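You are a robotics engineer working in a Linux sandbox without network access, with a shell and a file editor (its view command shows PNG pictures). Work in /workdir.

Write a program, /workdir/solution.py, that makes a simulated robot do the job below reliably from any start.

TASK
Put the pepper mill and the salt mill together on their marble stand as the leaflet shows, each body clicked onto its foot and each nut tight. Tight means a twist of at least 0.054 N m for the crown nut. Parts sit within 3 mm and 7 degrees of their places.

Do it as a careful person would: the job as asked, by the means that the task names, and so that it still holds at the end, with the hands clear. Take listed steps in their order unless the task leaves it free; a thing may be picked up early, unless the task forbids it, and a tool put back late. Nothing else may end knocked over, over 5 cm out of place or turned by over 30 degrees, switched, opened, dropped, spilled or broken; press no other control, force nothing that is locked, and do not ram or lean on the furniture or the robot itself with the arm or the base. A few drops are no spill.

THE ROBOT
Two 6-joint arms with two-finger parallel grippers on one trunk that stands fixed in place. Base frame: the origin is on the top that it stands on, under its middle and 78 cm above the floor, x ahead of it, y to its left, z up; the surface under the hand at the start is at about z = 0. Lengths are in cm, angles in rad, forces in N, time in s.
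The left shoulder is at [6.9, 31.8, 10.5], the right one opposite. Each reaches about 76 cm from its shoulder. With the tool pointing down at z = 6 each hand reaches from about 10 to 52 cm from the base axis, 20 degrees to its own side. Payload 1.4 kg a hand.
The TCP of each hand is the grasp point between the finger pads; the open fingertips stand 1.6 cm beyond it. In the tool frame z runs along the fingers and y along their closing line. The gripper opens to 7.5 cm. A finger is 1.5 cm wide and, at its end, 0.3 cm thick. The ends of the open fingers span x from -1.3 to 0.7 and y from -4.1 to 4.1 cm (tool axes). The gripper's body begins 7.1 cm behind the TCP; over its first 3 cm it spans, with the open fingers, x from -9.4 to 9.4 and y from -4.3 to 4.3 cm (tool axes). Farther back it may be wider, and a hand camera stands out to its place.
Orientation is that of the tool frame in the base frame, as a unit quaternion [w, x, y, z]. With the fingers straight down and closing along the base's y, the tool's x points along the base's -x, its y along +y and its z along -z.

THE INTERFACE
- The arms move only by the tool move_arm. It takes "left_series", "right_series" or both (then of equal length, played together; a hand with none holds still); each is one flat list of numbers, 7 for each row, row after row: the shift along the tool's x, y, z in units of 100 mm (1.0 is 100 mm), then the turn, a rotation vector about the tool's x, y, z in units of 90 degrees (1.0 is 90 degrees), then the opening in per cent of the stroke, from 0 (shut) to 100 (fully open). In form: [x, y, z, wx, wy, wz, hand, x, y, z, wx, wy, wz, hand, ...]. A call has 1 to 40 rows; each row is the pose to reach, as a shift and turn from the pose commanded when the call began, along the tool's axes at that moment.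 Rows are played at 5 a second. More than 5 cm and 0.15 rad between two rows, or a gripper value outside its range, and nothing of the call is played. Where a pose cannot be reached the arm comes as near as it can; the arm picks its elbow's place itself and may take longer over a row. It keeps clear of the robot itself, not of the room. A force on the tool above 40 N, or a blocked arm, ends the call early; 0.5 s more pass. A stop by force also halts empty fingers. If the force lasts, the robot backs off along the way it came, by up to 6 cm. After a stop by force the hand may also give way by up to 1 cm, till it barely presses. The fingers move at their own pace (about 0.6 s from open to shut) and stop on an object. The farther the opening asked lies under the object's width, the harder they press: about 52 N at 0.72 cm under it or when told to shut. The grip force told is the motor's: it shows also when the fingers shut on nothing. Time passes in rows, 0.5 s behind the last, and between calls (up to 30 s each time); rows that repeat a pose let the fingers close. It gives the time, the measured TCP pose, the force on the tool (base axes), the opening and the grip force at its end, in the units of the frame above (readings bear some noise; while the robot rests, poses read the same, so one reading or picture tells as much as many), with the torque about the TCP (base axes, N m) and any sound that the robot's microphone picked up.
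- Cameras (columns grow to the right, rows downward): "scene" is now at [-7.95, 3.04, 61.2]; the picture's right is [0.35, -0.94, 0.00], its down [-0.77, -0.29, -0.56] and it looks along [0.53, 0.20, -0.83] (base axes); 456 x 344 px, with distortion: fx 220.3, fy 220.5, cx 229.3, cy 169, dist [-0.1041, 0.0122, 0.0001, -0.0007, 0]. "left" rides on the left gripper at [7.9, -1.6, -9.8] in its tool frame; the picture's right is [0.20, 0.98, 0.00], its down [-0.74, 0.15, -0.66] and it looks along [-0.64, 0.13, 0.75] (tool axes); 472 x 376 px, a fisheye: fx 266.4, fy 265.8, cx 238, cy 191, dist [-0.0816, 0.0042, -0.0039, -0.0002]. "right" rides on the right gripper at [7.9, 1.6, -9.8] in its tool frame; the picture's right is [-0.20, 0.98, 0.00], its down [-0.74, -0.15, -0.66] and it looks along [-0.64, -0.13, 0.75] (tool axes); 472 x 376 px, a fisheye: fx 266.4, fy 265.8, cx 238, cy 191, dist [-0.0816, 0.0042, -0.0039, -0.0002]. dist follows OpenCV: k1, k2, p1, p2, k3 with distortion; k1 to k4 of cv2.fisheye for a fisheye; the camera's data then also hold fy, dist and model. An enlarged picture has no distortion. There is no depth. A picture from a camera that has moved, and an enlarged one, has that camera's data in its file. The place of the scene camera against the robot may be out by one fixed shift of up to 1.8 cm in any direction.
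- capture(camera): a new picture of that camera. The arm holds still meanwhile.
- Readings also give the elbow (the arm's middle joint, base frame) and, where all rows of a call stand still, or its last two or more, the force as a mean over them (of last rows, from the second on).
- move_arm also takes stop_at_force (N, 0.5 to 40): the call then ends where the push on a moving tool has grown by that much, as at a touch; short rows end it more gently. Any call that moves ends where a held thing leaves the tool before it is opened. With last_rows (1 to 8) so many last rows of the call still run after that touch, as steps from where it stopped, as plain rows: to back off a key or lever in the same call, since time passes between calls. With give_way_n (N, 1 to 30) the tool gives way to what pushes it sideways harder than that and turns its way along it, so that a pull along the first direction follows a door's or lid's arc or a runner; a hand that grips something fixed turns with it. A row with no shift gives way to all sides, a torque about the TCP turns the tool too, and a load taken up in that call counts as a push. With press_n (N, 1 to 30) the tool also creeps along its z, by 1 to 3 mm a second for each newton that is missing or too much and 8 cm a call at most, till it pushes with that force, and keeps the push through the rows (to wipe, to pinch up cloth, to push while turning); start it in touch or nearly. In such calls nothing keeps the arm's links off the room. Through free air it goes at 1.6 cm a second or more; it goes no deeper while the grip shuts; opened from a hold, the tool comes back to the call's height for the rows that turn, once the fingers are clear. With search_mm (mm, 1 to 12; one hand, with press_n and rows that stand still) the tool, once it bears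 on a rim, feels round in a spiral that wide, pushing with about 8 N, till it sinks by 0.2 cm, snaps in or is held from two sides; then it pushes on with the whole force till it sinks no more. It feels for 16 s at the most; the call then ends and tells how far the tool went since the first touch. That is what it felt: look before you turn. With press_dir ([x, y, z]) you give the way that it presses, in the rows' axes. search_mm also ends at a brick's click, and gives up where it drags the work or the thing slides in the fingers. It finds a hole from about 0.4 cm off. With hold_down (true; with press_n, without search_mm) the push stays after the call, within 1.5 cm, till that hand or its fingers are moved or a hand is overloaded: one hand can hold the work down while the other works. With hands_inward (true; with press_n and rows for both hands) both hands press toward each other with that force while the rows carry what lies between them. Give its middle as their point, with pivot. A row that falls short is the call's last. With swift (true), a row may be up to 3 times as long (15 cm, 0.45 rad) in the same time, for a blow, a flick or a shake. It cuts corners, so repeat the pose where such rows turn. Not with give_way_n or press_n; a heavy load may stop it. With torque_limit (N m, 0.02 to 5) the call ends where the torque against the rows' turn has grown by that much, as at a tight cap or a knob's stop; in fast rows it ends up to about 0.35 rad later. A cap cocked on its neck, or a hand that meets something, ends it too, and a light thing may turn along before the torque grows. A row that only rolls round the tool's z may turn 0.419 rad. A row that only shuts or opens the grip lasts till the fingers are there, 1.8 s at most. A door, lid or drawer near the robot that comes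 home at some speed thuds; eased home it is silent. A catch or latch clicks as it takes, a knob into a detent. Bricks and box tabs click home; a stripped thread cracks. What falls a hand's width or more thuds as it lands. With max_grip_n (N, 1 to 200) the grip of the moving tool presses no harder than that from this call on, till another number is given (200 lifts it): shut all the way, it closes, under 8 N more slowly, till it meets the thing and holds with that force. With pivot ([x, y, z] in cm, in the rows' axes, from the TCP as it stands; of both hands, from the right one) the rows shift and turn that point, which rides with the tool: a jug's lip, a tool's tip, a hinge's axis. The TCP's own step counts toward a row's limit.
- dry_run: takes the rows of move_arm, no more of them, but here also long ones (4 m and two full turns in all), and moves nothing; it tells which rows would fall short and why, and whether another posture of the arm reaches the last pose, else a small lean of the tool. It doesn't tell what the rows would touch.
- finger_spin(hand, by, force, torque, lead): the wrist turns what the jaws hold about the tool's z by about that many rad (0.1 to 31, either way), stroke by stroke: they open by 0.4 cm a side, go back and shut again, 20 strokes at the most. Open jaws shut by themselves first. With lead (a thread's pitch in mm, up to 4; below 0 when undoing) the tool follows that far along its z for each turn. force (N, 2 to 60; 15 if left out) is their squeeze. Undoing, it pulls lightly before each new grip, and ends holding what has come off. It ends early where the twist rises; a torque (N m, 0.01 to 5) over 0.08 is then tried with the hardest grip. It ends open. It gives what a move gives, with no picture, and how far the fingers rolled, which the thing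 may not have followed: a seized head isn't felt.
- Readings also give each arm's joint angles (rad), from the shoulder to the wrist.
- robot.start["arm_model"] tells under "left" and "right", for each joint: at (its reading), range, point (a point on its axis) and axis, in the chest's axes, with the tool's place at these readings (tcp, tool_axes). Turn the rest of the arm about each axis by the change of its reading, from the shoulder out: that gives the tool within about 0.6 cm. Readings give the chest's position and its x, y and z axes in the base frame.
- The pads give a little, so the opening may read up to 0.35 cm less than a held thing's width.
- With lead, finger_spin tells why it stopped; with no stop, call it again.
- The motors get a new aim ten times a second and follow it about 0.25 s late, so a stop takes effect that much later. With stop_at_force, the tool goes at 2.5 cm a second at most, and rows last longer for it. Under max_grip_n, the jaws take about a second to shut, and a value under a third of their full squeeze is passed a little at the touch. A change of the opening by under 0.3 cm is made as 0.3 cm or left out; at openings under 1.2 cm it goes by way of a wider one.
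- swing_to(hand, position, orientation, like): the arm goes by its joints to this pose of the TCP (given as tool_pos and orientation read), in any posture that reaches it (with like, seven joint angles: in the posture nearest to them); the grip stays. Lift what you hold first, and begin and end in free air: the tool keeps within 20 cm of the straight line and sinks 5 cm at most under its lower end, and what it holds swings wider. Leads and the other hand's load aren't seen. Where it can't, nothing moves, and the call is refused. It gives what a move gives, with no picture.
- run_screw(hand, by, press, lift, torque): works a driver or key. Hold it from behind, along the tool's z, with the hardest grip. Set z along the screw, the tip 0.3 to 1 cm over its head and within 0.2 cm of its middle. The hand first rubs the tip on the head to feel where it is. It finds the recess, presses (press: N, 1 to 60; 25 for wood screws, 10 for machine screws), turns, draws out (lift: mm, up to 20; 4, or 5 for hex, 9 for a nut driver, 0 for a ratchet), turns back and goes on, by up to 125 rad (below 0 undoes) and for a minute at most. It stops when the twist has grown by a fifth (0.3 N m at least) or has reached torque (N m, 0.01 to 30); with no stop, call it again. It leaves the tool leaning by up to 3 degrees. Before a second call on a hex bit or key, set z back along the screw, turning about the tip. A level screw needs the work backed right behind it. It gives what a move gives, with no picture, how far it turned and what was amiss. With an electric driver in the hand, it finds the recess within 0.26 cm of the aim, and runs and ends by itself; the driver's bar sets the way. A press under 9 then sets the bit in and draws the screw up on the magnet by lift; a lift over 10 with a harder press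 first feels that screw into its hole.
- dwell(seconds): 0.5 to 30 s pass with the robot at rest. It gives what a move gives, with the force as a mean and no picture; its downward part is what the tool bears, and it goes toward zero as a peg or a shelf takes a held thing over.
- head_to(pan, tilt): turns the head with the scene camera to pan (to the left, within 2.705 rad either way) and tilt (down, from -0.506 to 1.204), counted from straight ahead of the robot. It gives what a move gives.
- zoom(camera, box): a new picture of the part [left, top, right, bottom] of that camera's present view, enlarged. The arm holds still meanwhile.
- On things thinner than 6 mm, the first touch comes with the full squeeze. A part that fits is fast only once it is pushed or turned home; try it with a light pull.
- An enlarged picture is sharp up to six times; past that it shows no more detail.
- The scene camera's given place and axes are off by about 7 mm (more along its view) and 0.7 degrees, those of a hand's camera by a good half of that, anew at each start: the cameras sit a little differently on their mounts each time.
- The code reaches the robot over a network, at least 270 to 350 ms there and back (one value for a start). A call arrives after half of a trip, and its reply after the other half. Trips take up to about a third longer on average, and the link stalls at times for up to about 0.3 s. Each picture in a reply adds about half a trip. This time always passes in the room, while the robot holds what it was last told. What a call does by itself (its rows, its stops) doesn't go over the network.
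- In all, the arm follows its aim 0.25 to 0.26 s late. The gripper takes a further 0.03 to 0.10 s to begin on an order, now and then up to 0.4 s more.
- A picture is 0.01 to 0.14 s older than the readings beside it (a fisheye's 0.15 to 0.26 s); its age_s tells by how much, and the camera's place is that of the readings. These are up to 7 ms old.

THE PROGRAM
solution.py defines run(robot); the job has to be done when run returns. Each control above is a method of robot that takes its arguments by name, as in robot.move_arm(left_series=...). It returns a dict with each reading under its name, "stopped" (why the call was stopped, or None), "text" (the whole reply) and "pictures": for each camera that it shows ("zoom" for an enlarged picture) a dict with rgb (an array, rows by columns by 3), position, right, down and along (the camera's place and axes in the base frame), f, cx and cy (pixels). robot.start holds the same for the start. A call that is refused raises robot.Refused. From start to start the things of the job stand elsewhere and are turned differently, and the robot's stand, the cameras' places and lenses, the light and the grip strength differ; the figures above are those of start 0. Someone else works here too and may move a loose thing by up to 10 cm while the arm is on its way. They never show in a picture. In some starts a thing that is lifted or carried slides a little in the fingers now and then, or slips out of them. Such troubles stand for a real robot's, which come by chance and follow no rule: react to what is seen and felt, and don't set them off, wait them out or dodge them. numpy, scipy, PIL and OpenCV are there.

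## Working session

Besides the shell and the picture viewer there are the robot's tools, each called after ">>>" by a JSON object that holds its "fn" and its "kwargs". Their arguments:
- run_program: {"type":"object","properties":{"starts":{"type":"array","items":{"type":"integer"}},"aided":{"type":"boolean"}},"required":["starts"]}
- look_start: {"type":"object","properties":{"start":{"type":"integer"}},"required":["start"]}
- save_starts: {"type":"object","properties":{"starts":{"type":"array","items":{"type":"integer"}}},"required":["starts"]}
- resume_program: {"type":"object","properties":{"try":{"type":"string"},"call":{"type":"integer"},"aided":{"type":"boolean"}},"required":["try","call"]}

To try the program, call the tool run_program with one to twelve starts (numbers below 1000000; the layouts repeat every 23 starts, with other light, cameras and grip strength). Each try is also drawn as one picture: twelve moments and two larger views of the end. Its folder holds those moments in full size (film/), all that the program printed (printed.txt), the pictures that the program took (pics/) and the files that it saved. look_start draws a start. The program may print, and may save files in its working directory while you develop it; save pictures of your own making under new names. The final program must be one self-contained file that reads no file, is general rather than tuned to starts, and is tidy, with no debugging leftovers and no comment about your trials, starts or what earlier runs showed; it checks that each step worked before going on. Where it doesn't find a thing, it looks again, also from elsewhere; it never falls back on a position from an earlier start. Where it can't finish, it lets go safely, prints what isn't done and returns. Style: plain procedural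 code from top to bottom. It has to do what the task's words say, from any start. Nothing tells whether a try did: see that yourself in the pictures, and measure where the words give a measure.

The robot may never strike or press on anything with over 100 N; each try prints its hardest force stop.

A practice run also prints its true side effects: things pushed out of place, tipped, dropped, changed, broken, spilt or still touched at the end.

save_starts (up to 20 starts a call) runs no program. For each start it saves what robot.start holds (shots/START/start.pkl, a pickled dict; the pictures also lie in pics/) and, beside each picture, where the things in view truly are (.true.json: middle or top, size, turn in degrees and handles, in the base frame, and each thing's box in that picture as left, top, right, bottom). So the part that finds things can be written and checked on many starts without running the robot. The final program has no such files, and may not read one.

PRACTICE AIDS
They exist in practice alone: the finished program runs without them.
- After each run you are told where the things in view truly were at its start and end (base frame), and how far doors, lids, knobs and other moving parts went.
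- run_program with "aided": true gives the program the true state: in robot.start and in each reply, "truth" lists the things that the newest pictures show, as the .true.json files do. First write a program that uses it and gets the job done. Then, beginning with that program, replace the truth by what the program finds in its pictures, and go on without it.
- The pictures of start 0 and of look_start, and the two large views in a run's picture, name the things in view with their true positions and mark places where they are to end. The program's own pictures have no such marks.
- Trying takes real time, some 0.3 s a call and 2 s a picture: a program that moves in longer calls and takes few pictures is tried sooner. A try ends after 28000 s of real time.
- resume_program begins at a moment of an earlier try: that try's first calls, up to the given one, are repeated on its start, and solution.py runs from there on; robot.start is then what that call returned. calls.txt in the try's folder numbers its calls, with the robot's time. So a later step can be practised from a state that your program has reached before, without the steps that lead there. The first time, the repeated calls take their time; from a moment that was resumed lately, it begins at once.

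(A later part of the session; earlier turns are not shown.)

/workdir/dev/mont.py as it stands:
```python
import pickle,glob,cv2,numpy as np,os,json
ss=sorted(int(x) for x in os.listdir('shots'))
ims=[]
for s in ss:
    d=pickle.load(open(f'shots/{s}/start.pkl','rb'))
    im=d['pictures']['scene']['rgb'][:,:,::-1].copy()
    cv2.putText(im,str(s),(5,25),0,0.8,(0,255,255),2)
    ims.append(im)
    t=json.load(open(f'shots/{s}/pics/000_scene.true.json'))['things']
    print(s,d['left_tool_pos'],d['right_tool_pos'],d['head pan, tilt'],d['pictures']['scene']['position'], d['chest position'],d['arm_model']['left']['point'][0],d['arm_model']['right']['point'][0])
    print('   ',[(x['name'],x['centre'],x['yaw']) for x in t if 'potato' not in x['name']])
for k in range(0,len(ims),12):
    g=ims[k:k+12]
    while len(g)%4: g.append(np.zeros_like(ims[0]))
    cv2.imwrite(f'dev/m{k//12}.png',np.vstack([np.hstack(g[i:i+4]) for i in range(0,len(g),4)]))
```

```bash
cd /workdir; sed -i "s/x\['yaw'\]/x.get('yaw')/; s/x\['centre'\]/x.get('centre',x)/" dev/mont.py; python3 dev/mont.py | tail -n +9 | sed 's/pepper mill /P/g; s/salt mill /S/g; s/, -90.0)/)/g; s/ cone shaft/Sh/g; s/ burr ring/R/g'
```

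```text
6 [18.79, 62.96, 12.02] [39.86, -29.45, 12.14] [0.569, 0.935] [-8.49  4.8  61.54] [-0.01, -0.01, 10.49] [6.0, 30.0, -4.09] [6.0, -30.0, -4.09]
    [('Pfoot', [35.0, 46.2, 4.6]), ('silverSh', [44.5, 38.8, 10.6]), ('silverR', [26.0, 54.7, 4.9]), ('mill spring', [28.5, 48.7, 5.0]), ('Phead', [43.5, 54.4, 5.3]), ('Sfoot', [26.5, 10.7, 4.6]), ('whiteSh', [35.7, 10.0, 10.6]), ('whiteR', [26.5, 19.7, 4.9]), ('mill spring', [28.5, 43.2, 5.0]), ('Shead', [35.0, 54.4, 5.3]), ('Pbody', [43.5, 46.2, 7.7]), ('crown nut', [23.3, 48.7, 4.4]), ('Sbody', [43.5, 10.0, 7.7]), ('crown nut', [23.3, 43.2, 4.4]), ('butter wrapper', [38.0, -26.1, 3.1], None), ('small glass bowl', [38.1, -25.9, 2.1])]
8 [16.13, 54.36, 12.14] [39.78, -29.34, 12.22] [0.351, 0.909] [-7.45  3.13 61.77] [0.0, 0.0, 10.51] [6.0, 30.0, -4.09] [6.0, -30.0, -4.09]
    [('Pfoot', [35.0, 41.2, 4.6]), ('silverSh', [44.5, 33.8, 10.6]), ('silverR', [26.0, 49.7, 4.9]), ('mill spring', [28.5, 43.7, 5.0]), ('Phead', [43.5, 49.4, 5.3]), ('Sfoot', [26.5, 5.7, 4.6]), ('whiteSh', [35.7, 5.0, 10.6]), ('whiteR', [26.5, 14.7, 4.9]), ('mill spring', [28.5, 38.2, 5.0]), ('Shead', [35.0, 49.4, 5.3]), ('Pbody', [43.5, 41.2, 7.7]), ('crown nut', [23.3, 43.7, 4.4]), ('Sbody', [43.5, 5.0, 7.7]), ('crown nut', [23.3, 38.2, 4.4]), ('butter wrapper', [38.0, -31.1, 3.1], None), ('small glass bowl', [38.1, -30.9, 2.1])]
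10 [18.84, 62.91, 12.03] [39.79, -29.47, 12.19] [0.719, 0.785] [-8.49  6.56 62.95] [0.01, 0.0, 10.51] [6.0, 30.0, -4.09] [6.0, -30.0, -4.09]
    [('Pfoot', [35.0, 51.2, 4.6]), ('silverSh', [44.6, 43.8, 10.6], -86.0), ('silverR', [26.0, 59.7, 4.9]), ('mill spring', [28.5, 53.7, 5.0]), ('Phead', [43.5, 59.4, 5.3]), ('Sfoot', [26.5, 15.7, 4.6]), ('whiteSh', [35.7, 15.0, 10.6]), ('whiteR', [26.5, 24.7, 4.9]), ('mill spring', [28.5, 48.2, 5.0]), ('Shead', [35.0, 59.4, 5.3]), ('Pbody', [43.5, 51.2, 7.7]), ('crown nut', [23.3, 53.7, 4.4]), ('Sbody', [43.5, 15.0, 7.7]), ('crown nut', [23.3, 48.2, 4.4])]
11 [18.99, 62.63, 11.68] [38.78, -22.09, 12.56] [0.663, 0.817] [-8.3   6.01 62.64] [-0.01, -0.0, 10.49] [6.0, 30.0, -4.09] [6.0, -30.0, -4.09]
    [('Pfoot', [30.0, 51.2, 4.6]), ('silverSh', [39.5, 43.8, 10.6], -91.0), ('silverR', [21.0, 59.7, 4.9]), ('mill spring', [23.5, 53.7, 5.0]), ('Phead', [38.5, 59.4, 5.3]), ('Sfoot', [21.5, 15.7, 4.6]), ('whiteSh', [30.7, 15.0, 10.6]), ('whiteR', [21.5, 24.7, 4.9]), ('mill spring', [23.5, 48.2, 5.0]), ('Shead', [30.0, 59.4, 5.3]), ('Pbody', [38.5, 51.2, 7.7]), ('crown nut', [18.3, 53.7, 4.4]), ('Sbody', [38.5, 15.0, 7.7]), ('crown nut', [18.3, 48.2, 4.4]), ('small glass bowl', [42.1, -21.6, 2.1]), ('butter wrapper', [33.0, -21.1, 3.1], None)]
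12 [18.64, 63.03, 11.96] [38.68, -21.98, 12.41] [0.492, 0.756] [-7.03  4.8  63.25] [0.01, -0.0, 10.51] [6.0, 30.0, -4.09] [6.0, -30.0, -4.09]
    [('Pfoot', [30.0, 51.2, 4.6]), ('silverSh', [39.5, 43.8, 10.6], -82.0), ('silverR', [21.0, 59.7, 4.9]), ('mill spring', [23.5, 53.7, 5.0]), ('Phead', [38.5, 59.4, 5.3]), ('Sfoot', [21.5, 15.7, 4.6]), ('whiteSh', [30.7, 15.0, 10.6]), ('whiteR', [21.5, 24.7, 4.9]), ('mill spring', [23.5, 48.2, 5.0]), ('Shead', [30.0, 59.4, 5.3]), ('Pbody', [38.5, 51.2, 7.7]), ('crown nut', [18.3, 53.7, 4.4]), ('Sbody', [38.5, 15.0, 7.7]), ('crown nut', [18.3, 48.2, 4.4]), ('butter wrapper', [33.0, -21.1, 3.1], None), ('small glass bowl', [42.1, -21.6, 2.1])]
13 [18.96, 62.93, 11.9] [39.86, -29.42, 12.23] [0.744, 0.976] [-9.68  5.82 61.18] [0.02, 0.01, 10.5] [6.0, 30.0, -4.09] [6.0, -30.0, -4.09]
    [('Pfoot', [35.0, 46.2, 4.6]), ('silverSh', [44.5, 40.3, 10.7]), ('silverR', [26.0, 54.7, 4.9]), ('mill spring', [28.5, 48.7, 5.0]), ('Phead', [43.5, 54.4, 5.3]), ('Sfoot', [26.5, 10.7, 4.6]), ('whiteSh', [35.7, 10.0, 10.6]), ('whiteR', [26.5, 19.7, 4.9]), ('mill spring', [28.5, 43.2, 5.0]), ('Shead', [35.0, 54.4, 5.3]), ('Pbody', [43.5, 46.2, 7.7]), ('crown nut', [23.3, 48.7, 4.4]), ('Sbody', [43.5, 10.0, 7.7]), ('crown nut', [23.3, 43.2, 4.4]), ('butter wrapper', [38.0, -26.1, 3.1], None), ('small glass bowl', [38.1, -25.9, 2.1])]
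15 [18.77, 63.04, 13.04] [39.85, -29.4, 13.09] [0.48, 0.782] [-7.12  4.63 62.99] [-0.01, 0.01, 10.51] [6.0, 30.0, -4.09] [6.0, -30.0, -4.09]
    [('Pfoot', [30.0, 46.2, 4.6]), ('silverSh', [39.5, 38.8, 10.6], -76.0), ('silverR', [21.0, 54.7, 4.9]), ('mill spring', [23.5, 48.7, 5.0]), ('Phead', [38.5, 54.4, 5.3]), ('Sfoot', [21.5, 10.7, 4.6]), ('whiteSh', [30.7, 10.0, 10.6]), ('whiteR', [21.5, 19.7, 4.9]), ('mill spring', [23.5, 43.2, 5.0]), ('Shead', [30.0, 54.4, 5.3]), ('Pbody', [38.5, 46.2, 7.7]), ('crown nut', [18.3, 48.7, 4.4]), ('Sbody', [38.5, 10.0, 7.7]), ('crown nut', [18.3, 43.2, 4.4]), ('Phead', [50.8, -29.0, 16.0], None), ('small glass bowl', [42.1, -26.6, 2.1])]
16 [18.23, 62.53, 10.7] [39.93, -29.4, 12.15] [0.681, 0.792] [-8.28  6.26 62.88] [-0.0, -0.0, 10.49] [6.0, 30.0, -4.09] [6.0, -30.0, -4.09]
    [('Pfoot', [35.0, 51.2, 4.6]), ('silverSh', [44.5, 43.8, 10.6]), ('silverR', [26.0, 59.7, 4.9]), ('Phead', [43.5, 59.4, 5.3]), ('Sfoot', [26.5, 15.7, 4.6]), ('whiteSh', [35.7, 15.0, 10.6]), ('whiteR', [26.5, 24.7, 4.9]), ('mill spring', [28.5, 48.2, 5.0]), ('Shead', [35.0, 59.4, 5.3]), ('Pbody', [43.5, 51.2, 7.7]), ('crown nut', [23.3, 53.7, 4.4]), ('Sbody', [43.5, 15.0, 7.7]), ('crown nut', [23.3, 48.2, 4.4])]
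19 [18.36, 62.52, 11.05] [39.6, -29.44, 12.6] [0.621, 0.904] [-8.56  5.32 61.81] [-0.01, 0.02, 10.5] [6.0, 30.0, -4.09] [6.0, -30.0, -4.09]
    [('Pfoot', [30.0, 46.2, 4.6]), ('silverSh', [39.5, 38.8, 10.6]), ('silverR', [21.0, 54.7, 4.9]), ('mill spring', [23.5, 48.7, 5.0]), ('Phead', [38.5, 54.4, 5.3]), ('Sfoot', [21.5, 10.7, 4.6]), ('whiteSh', [30.7, 10.0, 10.6]), ('whiteR', [21.5, 19.7, 4.9]), ('mill spring', [23.5, 43.2, 5.0]), ('Shead', [30.0, 54.4, 5.3]), ('Pbody', [38.5, 46.2, 7.7]), ('crown nut', [18.3, 48.7, 4.4]), ('Sbody', [38.5, 10.0, 7.7]), ('crown nut', [18.3, 43.2, 4.4]), ('small glass bowl', [42.1, -26.6, 2.1]), ('Phead', [50.8, -29.0, 16.0], None)]
20 [18.85, 62.9, 12.17] [39.78, -29.4, 12.25] [0.447, 0.744] [-6.76  4.43 63.38] [-0.0, -0.01, 10.49] [6.0, 30.0, -4.09] [6.0, -30.0, -4.09]
    [('Pfoot', [35.0, 51.2, 4.6]), ('silverSh', [44.6, 43.8, 10.6], -86.0), ('silverR', [26.0, 59.7, 4.9]), ('mill spring', [28.5, 53.7, 5.0]), ('Phead', [43.5, 59.4, 5.3]), ('Sfoot', [26.5, 15.7, 4.6]), ('whiteSh', [35.7, 15.0, 10.6]), ('whiteR', [26.5, 24.7, 4.9]), ('mill spring', [28.5, 48.2, 5.0]), ('Shead', [35.0, 59.4, 5.3]), ('Pbody', [43.5, 51.2, 7.7]), ('crown nut', [23.3, 53.7, 4.4]), ('Sbody', [43.5, 15.0, 7.7]), ('crown nut', [23.3, 48.2, 4.4])]
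21 [18.61, 62.7, 12.45] [38.89, -21.96, 12.15] [0.396, 0.888] [-7.45  3.57 61.97] [-0.01, -0.01, 10.5] [6.0, 30.0, -4.09] [6.0, -30.0, -4.09]
    [('Pfoot', [30.0, 41.2, 4.6]), ('silverSh', [39.5, 33.8, 10.6]), ('silverR', [21.0, 49.7, 4.9]), ('mill spring', [23.5, 43.7, 5.0]), ('Phead', [38.5, 49.4, 5.3]), ('Sfoot', [21.5, 5.7, 4.6]), ('whiteSh', [30.7, 5.0, 10.6]), ('whiteR', [21.5, 14.7, 4.9]), ('mill spring', [23.5, 38.2, 5.0]), ('Shead', [30.0, 49.4, 5.3]), ('Pbody', [38.5, 41.2, 7.7]), ('crown nut', [18.3, 43.7, 4.4]), ('Sbody', [38.5, 5.0, 7.7]), ('crown nut', [18.3, 38.2, 4.4]), ('tub lid', [40.6, -14.4, 5.2], -104.0), ('small glass bowl', [42.3, -22.7, 2.1])]
23 [18.25, 62.36, 11.26] [39.81, -29.35, 12.16] [0.702, 0.934] [-9.19  5.74 61.55] [0.01, 0.01, 10.51] [6.0, 30.0, -4.09] [6.0, -30.0, -4.09]
    [('Pfoot', [35.0, 51.2, 4.6]), ('silverSh', [44.5, 43.8, 10.6]), ('silverR', [26.0, 59.7, 4.9]), ('Phead', [43.5, 59.4, 5.3]), ('Sfoot', [26.5, 15.7, 4.6]), ('whiteSh', [35.7, 15.0, 10.6]), ('whiteR', [26.5, 24.7, 4.9]), ('mill spring', [28.5, 48.2, 5.0]), ('Shead', [35.0, 59.4, 5.3]), ('Pbody', [43.5, 51.2, 7.7]), ('crown nut', [23.3, 53.7, 4.4]), ('Sbody', [43.5, 15.0, 7.7]), ('crown nut', [23.3, 48.2, 4.4])]
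25 [39.75, 29.31, 11.3] [39.84, -29.33, 12.16] [0.574, 0.901] [-8.3   4.98 61.84] [-0.0, -0.02, 10.5] [6.0, 30.0, -4.09] [6.0, -30.0, -4.09]
    [('Pfoot', [30.0, 56.2, 4.6]), ('silverSh', [39.5, 48.8, 10.6]), ('silverR', [21.0, 64.7, 4.9]), ('Phead', [38.5, 64.4, 5.3]), ('Sfoot', [21.5, 20.7, 4.6]), ('whiteSh', [30.7, 20.0, 10.6]), ('whiteR', [21.5, 29.7, 4.9]), ('Shead', [30.0, 64.4, 5.3]), ('Pbody', [38.5, 56.2, 7.7]), ('Sbody', [38.5, 20.0, 7.7]), ('crown nut', [18.3, 53.2, 4.4]), ('wooden bowl', [36.8, -32.9, 4.2])]
26 [18.53, 62.91, 11.51] [39.74, -29.36, 12.13] [0.785, 0.916] [-9.59  6.41 61.71] [0.01, 0.01, 10.5] [6.0, 30.0, -4.09] [6.0, -30.0, -4.09]
    [('Pfoot', [35.0, 51.2, 4.6]), ('silverSh', [44.5, 43.8, 10.6], -92.0), ('silverR', [26.0, 59.7, 4.9]), ('mill spring', [28.5, 53.7, 5.0]), ('Phead', [43.5, 59.4, 5.3]), ('Sfoot', [26.5, 15.7, 4.6]), ('whiteSh', [35.7, 15.0, 10.6]), ('whiteR', [26.5, 24.7, 4.9]), ('mill spring', [28.5, 48.2, 5.0]), ('Shead', [35.0, 59.4, 5.3]), ('Pbody', [43.5, 51.2, 7.7]), ('crown nut', [23.3, 53.7, 4.4]), ('Sbody', [43.5, 15.0, 7.7]), ('crown nut', [23.3, 48.2, 4.4])]
27 [18.83, 62.93, 12.08] [39.88, -29.38, 12.17] [0.737, 0.956] [-9.53  5.87 61.35] [0.01, 0.01, 10.51] [6.0, 30.0, -4.09] [6.0, -30.0, -4.09]
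    [('Pfoot', [35.0, 51.2, 4.6]), ('silverSh', [44.5, 43.8, 10.6]), ('silverR', [26.0, 59.7, 4.9]), ('mill spring', [28.5, 53.7, 5.0]), ('Phead', [43.5, 59.4, 5.3]), ('Sfoot', [26.5, 15.7, 4.6]), ('whiteSh', [35.7, 15.0, 10.6]), ('whiteR', [26.5, 24.7, 4.9]), ('mill spring', [28.5, 48.2, 5.0]), ('Shead', [35.0, 59.4, 5.3]), ('Pbody', [43.5, 51.2, 7.7]), ('crown nut', [23.3, 53.7, 4.4]), ('Sbody', [43.5, 15.0, 7.7]), ('crown nut', [23.3, 48.2, 4.4])]
28 [18.84, 62.91, 12.32] [39.79, -29.42, 12.11] [0.504, 0.852] [-7.66  4.61 62.3 ] [0.0, -0.01, 10.49] [6.0, 30.0, -4.09] [6.0, -30.0, -4.09]
    [('Pfoot', [35.0, 51.2, 4.6]), ('silverSh', [44.5, 43.8, 10.6]), ('silverR', [26.0, 59.7, 4.9]), ('mill spring', [28.5, 53.7, 5.0]), ('Phead', [43.5, 59.4, 5.3]), ('Sfoot', [26.5, 15.7, 4.6]), ('whiteSh', [35.7, 15.0, 10.6]), ('whiteR', [26.5, 24.7, 4.9]), ('mill spring', [28.5, 48.2, 5.0]), ('Shead', [35.0, 59.4, 5.3]), ('Pbody', [43.5, 51.2, 7.7]), ('crown nut', [23.3, 53.7, 4.4]), ('Sbody', [43.5, 15.0, 7.7]), ('crown nut', [23.3, 48.2, 4.4])]
30 [18.39, 62.87, 12.83] [39.91, -29.41, 13.09] [0.532, 0.81] [-7.54  4.99 62.72] [-0.01, 0.01, 10.51] [6.0, 30.0, -4.09] [6.0, -30.0, -4.09]
    [('Pfoot', [30.0, 46.2, 4.6]), ('silverSh', [39.5, 40.6, 10.7], -91.0), ('silverR', [21.0, 54.7, 4.9]), ('mill spring', [23.5, 48.7, 5.0]), ('Phead', [38.5, 54.4, 5.3]), ('Sfoot', [21.5, 10.7, 4.6]), ('whiteSh', [30.7, 10.0, 10.6]), ('whiteR', [21.5, 19.7, 4.9]), ('mill spring', [23.5, 43.2, 5.0]), ('Shead', [30.0, 54.4, 5.3]), ('Pbody', [38.5, 46.2, 7.7]), ('crown nut', [18.3, 48.7, 4.4]), ('Sbody', [38.5, 10.0, 7.7]), ('crown nut', [18.3, 43.2, 4.4]), ('Phead', [50.8, -29.0, 16.0], None), ('small glass bowl', [42.1, -26.6, 2.1])]
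31 [16.12, 54.36, 12.12] [39.76, -29.34, 12.25] [0.367, 0.888] [-7.35  3.32 61.96] [0.01, 0.0, 10.5] [6.0, 30.0, -4.09] [6.0, -30.0, -4.09]
    [('Pfoot', [35.0, 41.2, 4.6]), ('silverSh', [44.5, 33.8, 10.6]), ('silverR', [26.0, 49.7, 4.9]), ('mill spring', [28.5, 43.7, 5.0]), ('Phead', [43.5, 49.4, 5.3]), ('Sfoot', [26.5, 5.7, 4.6]), ('whiteSh', [35.7, 5.0, 10.6]), ('whiteR', [26.5, 14.7, 4.9]), ('mill spring', [28.5, 38.2, 5.0]), ('Shead', [35.0, 49.4, 5.3]), ('Pbody', [43.5, 41.2, 7.7]), ('crown nut', [23.3, 43.7, 4.4]), ('Sbody', [43.5, 5.0, 7.7]), ('crown nut', [23.3, 38.2, 4.4]), ('butter wrapper', [38.0, -31.1, 3.1], None), ('small glass bowl', [38.1, -30.9, 2.1])]
32 [18.68, 62.15, 12.25] [39.82, -29.42, 12.15] [0.66, 0.768] [-8.03  6.19 63.12] [0.0, 0.01, 10.51] [6.0, 30.0, -4.09] [6.0, -30.0, -4.09]
    [('Pfoot', [35.0, 51.2, 4.6]), ('silverSh', [44.5, 43.8, 10.6]), ('silverR', [26.0, 59.7, 4.9]), ('mill spring', [28.5, 53.7, 5.0]), ('Phead', [43.5, 59.4, 5.3]), ('Sfoot', [26.5, 15.7, 4.6]), ('whiteSh', [35.7, 15.0, 10.6]), ('whiteR', [26.5, 24.7, 4.9]), ('mill spring', [28.5, 48.2, 5.0]), ('Shead', [35.0, 59.4, 5.3]), ('Pbody', [43.5, 51.2, 7.7]), ('crown nut', [23.3, 53.7, 4.4]), ('Sbody', [43.5, 15.0, 7.7]), ('crown nut', [23.3, 48.2, 4.4])]
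34 [18.7, 62.85, 12.26] [38.79, -22.06, 12.58] [0.862, 0.99] [-10.48   6.43  61.06] [0.0, 0.0, 10.5] [6.0, 30.0, -4.09] [6.0, -30.0, -4.09]
    [('Pfoot', [30.0, 51.2, 4.6]), ('silverSh', [39.5, 43.8, 10.6], -86.0), ('silverR', [21.0, 59.7, 4.9]), ('mill spring', [23.5, 53.7, 5.0]), ('Phead', [38.5, 59.4, 5.3]), ('Sfoot', [21.5, 15.7, 4.6]), ('whiteSh', [30.7, 15.0, 10.6]), ('whiteR', [21.5, 24.7, 4.9]), ('mill spring', [23.5, 48.2, 5.0]), ('Shead', [30.0, 59.4, 5.3]), ('Pbody', [38.5, 51.2, 7.7]), ('crown nut', [18.3, 53.7, 4.4]), ('Sbody', [38.5, 15.0, 7.7]), ('crown nut', [18.3, 48.2, 4.4]), ('small glass bowl', [42.1, -21.6, 2.1]), ('butter wrapper', [33.0, -21.1, 3.1], None)]
36 [18.93, 62.96, 11.91] [39.87, -29.39, 12.24] [0.387, 0.892] [-7.44  3.49 61.93] [-0.01, -0.0, 10.49] [6.0, 30.0, -4.09] [6.0, -30.0, -4.09]
    [('Pfoot', [35.0, 46.2, 4.6]), ('silverSh', [44.5, 38.9, 10.6]), ('silverR', [26.0, 54.7, 4.9]), ('mill spring', [28.5, 48.7, 5.0]), ('Phead', [43.5, 54.4, 5.3]), ('Sfoot', [26.5, 10.7, 4.6]), ('whiteSh', [35.7, 10.0, 10.6]), ('whiteR', [26.5, 19.7, 4.9]), ('mill spring', [28.5, 43.2, 5.0]), ('Shead', [35.0, 54.4, 5.3]), ('Pbody', [43.5, 46.2, 7.7]), ('crown nut', [23.3, 48.7, 4.4]), ('Sbody', [43.5, 10.0, 7.7]), ('crown nut', [23.3, 43.2, 4.4]), ('butter wrapper', [38.0, -26.1, 3.1], None), ('small glass bowl', [38.1, -25.9, 2.1])]
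39 [18.24, 62.52, 10.7] [39.95, -29.38, 12.14] [0.529, 0.894] [-8.03  4.65 61.91] [-0.01, 0.0, 10.5] [6.0, 30.0, -4.09] [6.0, -30.0, -4.09]
    [('Pfoot', [35.0, 51.2, 4.6]), ('silverSh', [44.5, 43.8, 10.6]), ('silverR', [26.0, 59.7, 4.9]), ('mill spring', [28.5, 53.7, 5.0]), ('Phead', [43.5, 59.4, 5.3]), ('Sfoot', [26.5, 15.7, 4.6]), ('whiteSh', [35.7, 15.0, 10.6]), ('whiteR', [26.5, 24.7, 4.9]), ('mill spring', [28.5, 48.2, 5.0]), ('Shead', [35.0, 59.4, 5.3]), ('Pbody', [43.5, 51.2, 7.7]), ('crown nut', [23.3, 53.7, 4.4]), ('Sbody', [43.5, 15.0, 7.7]), ('crown nut', [23.3, 48.2, 4.4])]
```

View /workdir/dev/m0.png

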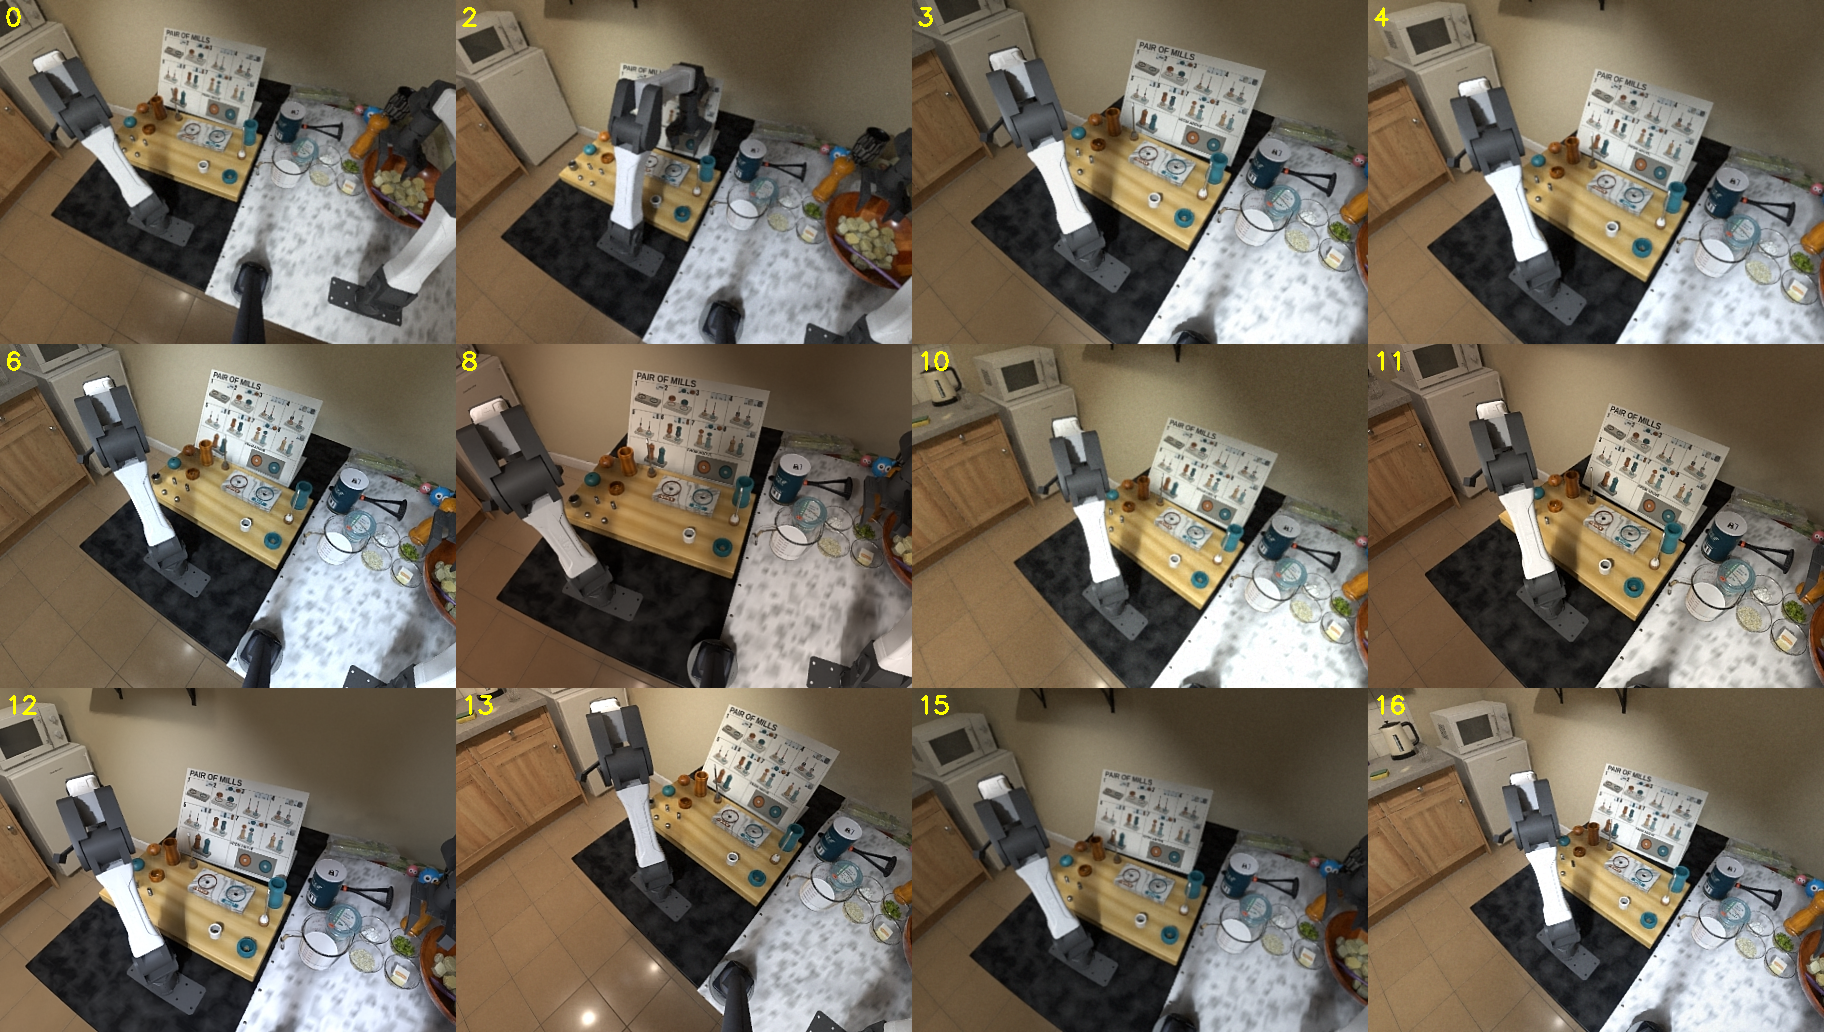

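```bash
cd /workdir; cat > solution.py <<'E'
import numpy as np, cv2
def save(n,r,c='zoom'):
    p=r['pictures'][c]
    print(n,{k:(v.tolist() if hasattr(v,'tolist') else v) for k,v in p.items() if k!='rgb'},p['rgb'].shape)
def run(robot):
    r=robot.zoom(camera='scene',box=[165,20,325,150]); save('a',r); print(r['text'])
    for b in ([175,22,245,75],[235,30,315,90],[175,65,245,120],[232,80,312,140],[185,125,265,180],[95,95,175,155],[105,140,170,190],[220,130,300,225]):
        r=robot.zoom(camera='scene',box=b); save('b',r)
E
```

```text
(no output)
```

>>> {"fn": "run_program", "kwargs": {"starts": [8], "aided": true}}

```text
start 8: the program ran to its end; ended at 4 s after 9 calls; force stops 0; side effects: none; picture: runs/004_start8/film.png
truly, at the start (base frame, cm): pepper mill foot middle [35.0, 41.2, 4.6], turned -90.0 degrees; silver cone shaft middle [44.5, 33.8, 10.6], turned -90.0 degrees; silver burr ring middle [26.0, 49.7, 4.9], turned -90.0 degrees; mill spring middle [28.5, 43.7, 5.0], turned -90.0 degrees; pepper mill head middle [43.5, 49.4, 5.3], turned -90.0 degrees; salt mill foot middle [26.5, 5.7, 4.6], turned -90.0 degrees; white cone shaft middle [35.7, 5.0, 10.6], turned -90.0 degrees; white burr ring middle [26.5, 14.7, 4.9], turned -90.0 degrees; mill spring middle [28.5, 38.2, 5.0], turned -90.0 degrees; salt mill head middle [35.0, 49.4, 5.3], turned -90.0 degrees; pepper mill body middle [43.5, 41.2, 7.7], turned -90.0 degrees; crown nut middle [23.3, 43.7, 4.4], turned -90.0 degrees; salt mill body middle [43.5, 5.0, 7.7], turned -90.0 degrees; crown nut middle [23.3, 38.2, 4.4], turned -90.0 degrees; butter wrapper middle [38.0, -31.1, 3.1], its own corners [[36.8, -29.0, 3.0], [35.9, -32.3, 3.1], [39.1, -33.2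, 3.1], [40.0, -29.9, 3.0]], 100% lying open; small glass bowl middle [38.1, -30.9, 2.1], turned -90.0 degrees
truly, at the end (base frame, cm): pepper mill foot middle [35.0, 41.2, 4.6], turned -90.0 degrees; silver cone shaft middle [44.5, 33.8, 10.6], turned -90.0 degrees; silver burr ring middle [26.0, 49.7, 4.9], turned -90.0 degrees; mill spring middle [28.5, 43.7, 5.0], turned -90.0 degrees; pepper mill head middle [43.5, 49.4, 5.3], turned -90.0 degrees; salt mill foot middle [26.5, 5.7, 4.6], turned -90.0 degrees; white cone shaft middle [35.7, 5.0, 10.6], turned -90.0 degrees; white burr ring middle [26.5, 14.7, 4.9], turned -90.0 degrees; mill spring middle [28.5, 38.2, 5.0], turned -90.0 degrees; salt mill head middle [35.0, 49.4, 5.3], turned -90.0 degrees; pepper mill body middle [43.5, 41.2, 7.7], turned -90.0 degrees; crown nut middle [23.3, 43.7, 4.4], turned -90.0 degrees; salt mill body middle [43.5, 5.0, 7.7], turned -90.0 degrees; crown nut middle [23.3, 38.2, 4.4], turned -90.0 degrees; butter wrapper middle [38.0, -31.1, 3.1], its own corners [[36.8, -29.0, 3.0], [35.9, -32.3, 3.1], [39.1, -33.2, 3.1], [40.0, -29.9, 3.0]], 100% lying open; small glass bowl middle [38.1, -30.9, 2.1], turned -90.0 degrees
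a {'position': [-7.45, 3.13, 61.77], 'right': [0.3437, -0.9391, 0.0], 'down': [-0.7409, -0.2712, -0.6145], 'along': [0.577, 0.2112, -0.7889], 'f': 672.0, 'cx': 185.2, 'cy': 394.6, 'age_s': 0.096} (347, 456, 3)
2.52 times; it has an f, cx and cy of its own
b {'position': [-7.45, 3.13, 61.77], 'right': [0.3437, -0.9391, 0.0], 'down': [-0.7409, -0.2712, -0.6145], 'along': [0.577, 0.2112, -0.7889], 'f': 1611.3, 'cx': 348.8, 'cy': 922.3, 'age_s': 0.085} (347, 456, 3)
b {'position': [-7.45, 3.13, 61.77], 'right': [0.3437, -0.9391, 0.0], 'down': [-0.7409, -0.2712, -0.6145], 'along': [0.577, 0.2112, -0.7889], 'f': 1419.8, 'cx': -25.9, 'cy': 771.4, 'age_s': 0.088} (347, 456, 3)
b {'position': [-7.45, 3.13, 61.77], 'right': [0.3437, -0.9391, 0.0], 'down': [-0.7409, -0.2712, -0.6145], 'along': [0.577, 0.2112, -0.7889], 'f': 1624.7, 'cx': 348.1, 'cy': 646.4, 'age_s': 0.111} (347, 456, 3)
b {'position': [-7.45, 3.13, 61.77], 'right': [0.3437, -0.9391, 0.0], 'down': [-0.7409, -0.2712, -0.6145], 'along': [0.577, 0.2112, -0.7889], 'f': 1482.2, 'cx': -15.4, 'cy': 507.3, 'age_s': 0.091} (347, 456, 3)
b {'position': [-7.45, 3.13, 61.77], 'right': [0.3437, -0.9391, 0.0], 'down': [-0.7409, -0.2712, -0.6145], 'along': [0.577, 0.2112, -0.7889], 'f': 1510.0, 'cx': 252.2, 'cy': 267.4, 'age_s': 0.104} (347, 456, 3)
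b {'position': [-7.45, 3.13, 61.77], 'right': [0.3437, -0.9391, 0.0], 'down': [-0.7409, -0.2712, -0.6145], 'along': [0.577, 0.2112, -0.7889], 'f': 1436.0, 'cx': 749.7, 'cy': 417.6, 'age_s': 0.093} (347, 456, 3)
b {'position': [-7.45, 3.13, 61.77], 'right': [0.3437, -0.9391, 0.0], 'down': [-0.7409, -0.2712, -0.6145], 'along': [0.577, 0.2112, -0.7889], 'f': 1794.0, 'cx': 857.3, 'cy': 200.9, 'age_s': 0.116} (347, 456, 3)
b {'position': [-7.45, 3.13, 61.77], 'right': [0.3437, -0.9391, 0.0], 'down': [-0.7409, -0.2712, -0.6145], 'along': [0.577, 0.2112, -0.7889], 'f': 962.3, 'cx': 115.3, 'cy': 142.0, 'age_s': 0.106} (347, 456, 3)
```

```bash
cd /workdir; ls runs runs/004_start8 runs/004_start8/pics runs/004_start8/film; cat runs/004_start8/calls.txt; python3 -c "
import cv2,glob,numpy as np
f=sorted(glob.glob('runs/004_start8/pics/*zoom*.png'));print(f)
ims=[cv2.imread(x) for x in f]
cv2.imwrite('dev/a.png',cv2.resize(np.vstack([np.hstack(ims[1:3]),np.hstack(ims[3:5])]),None,fx=2,fy=2,interpolation=cv2.INTER_CUBIC))
cv2.imwrite('dev/b.png',cv2.resize(np.vstack([np.hstack(ims[5:7]),np.hstack(ims[7:9])]),None,fx=2,fy=2,interpolation=cv2.INTER_CUBIC))
"
```

```text
runs:
004_start8

runs/004_start8:
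calls.txt
film
film.png
pics
printed.txt
solution.py

runs/004_start8/film:
00_0s.png
01_0s.png
02_0s.png
03_0s.png
04_0s.png
05_0s.png
06_4s.png
07_4s.png
08_4s.png
09_4s.png
10_4s.png
11_4s.png

runs/004_start8/pics:
000_left.json
000_left.png
000_right.json
000_right.png
000_scene.json
000_scene.png
001_zoom.json
001_zoom.png
002_zoom.json
002_zoom.png
003_zoom.json
003_zoom.png
004_zoom.json
004_zoom.png
005_zoom.json
005_zoom.png
006_zoom.json
006_zoom.png
007_zoom.json
007_zoom.png
008_zoom.json
008_zoom.png
009_zoom.json
009_zoom.png
1 0.2 s zoom
2 0.7 s zoom
3 1.2 s zoom
4 1.7 s zoom
5 2.1 s zoom
6 2.6 s zoom
7 3.1 s zoom
8 3.6 s zoom
9 4.1 s zoom
['runs/004_start8/pics/001_zoom.png', 'runs/004_start8/pics/002_zoom.png', 'runs/004_start8/pics/003_zoom.png', 'runs/004_start8/pics/004_zoom.png', 'runs/004_start8/pics/005_zoom.png', 'runs/004_start8/pics/006_zoom.png', 'runs/004_start8/pics/007_zoom.png', 'runs/004_start8/pics/008_zoom.png', 'runs/004_start8/pics/009_zoom.png']
```

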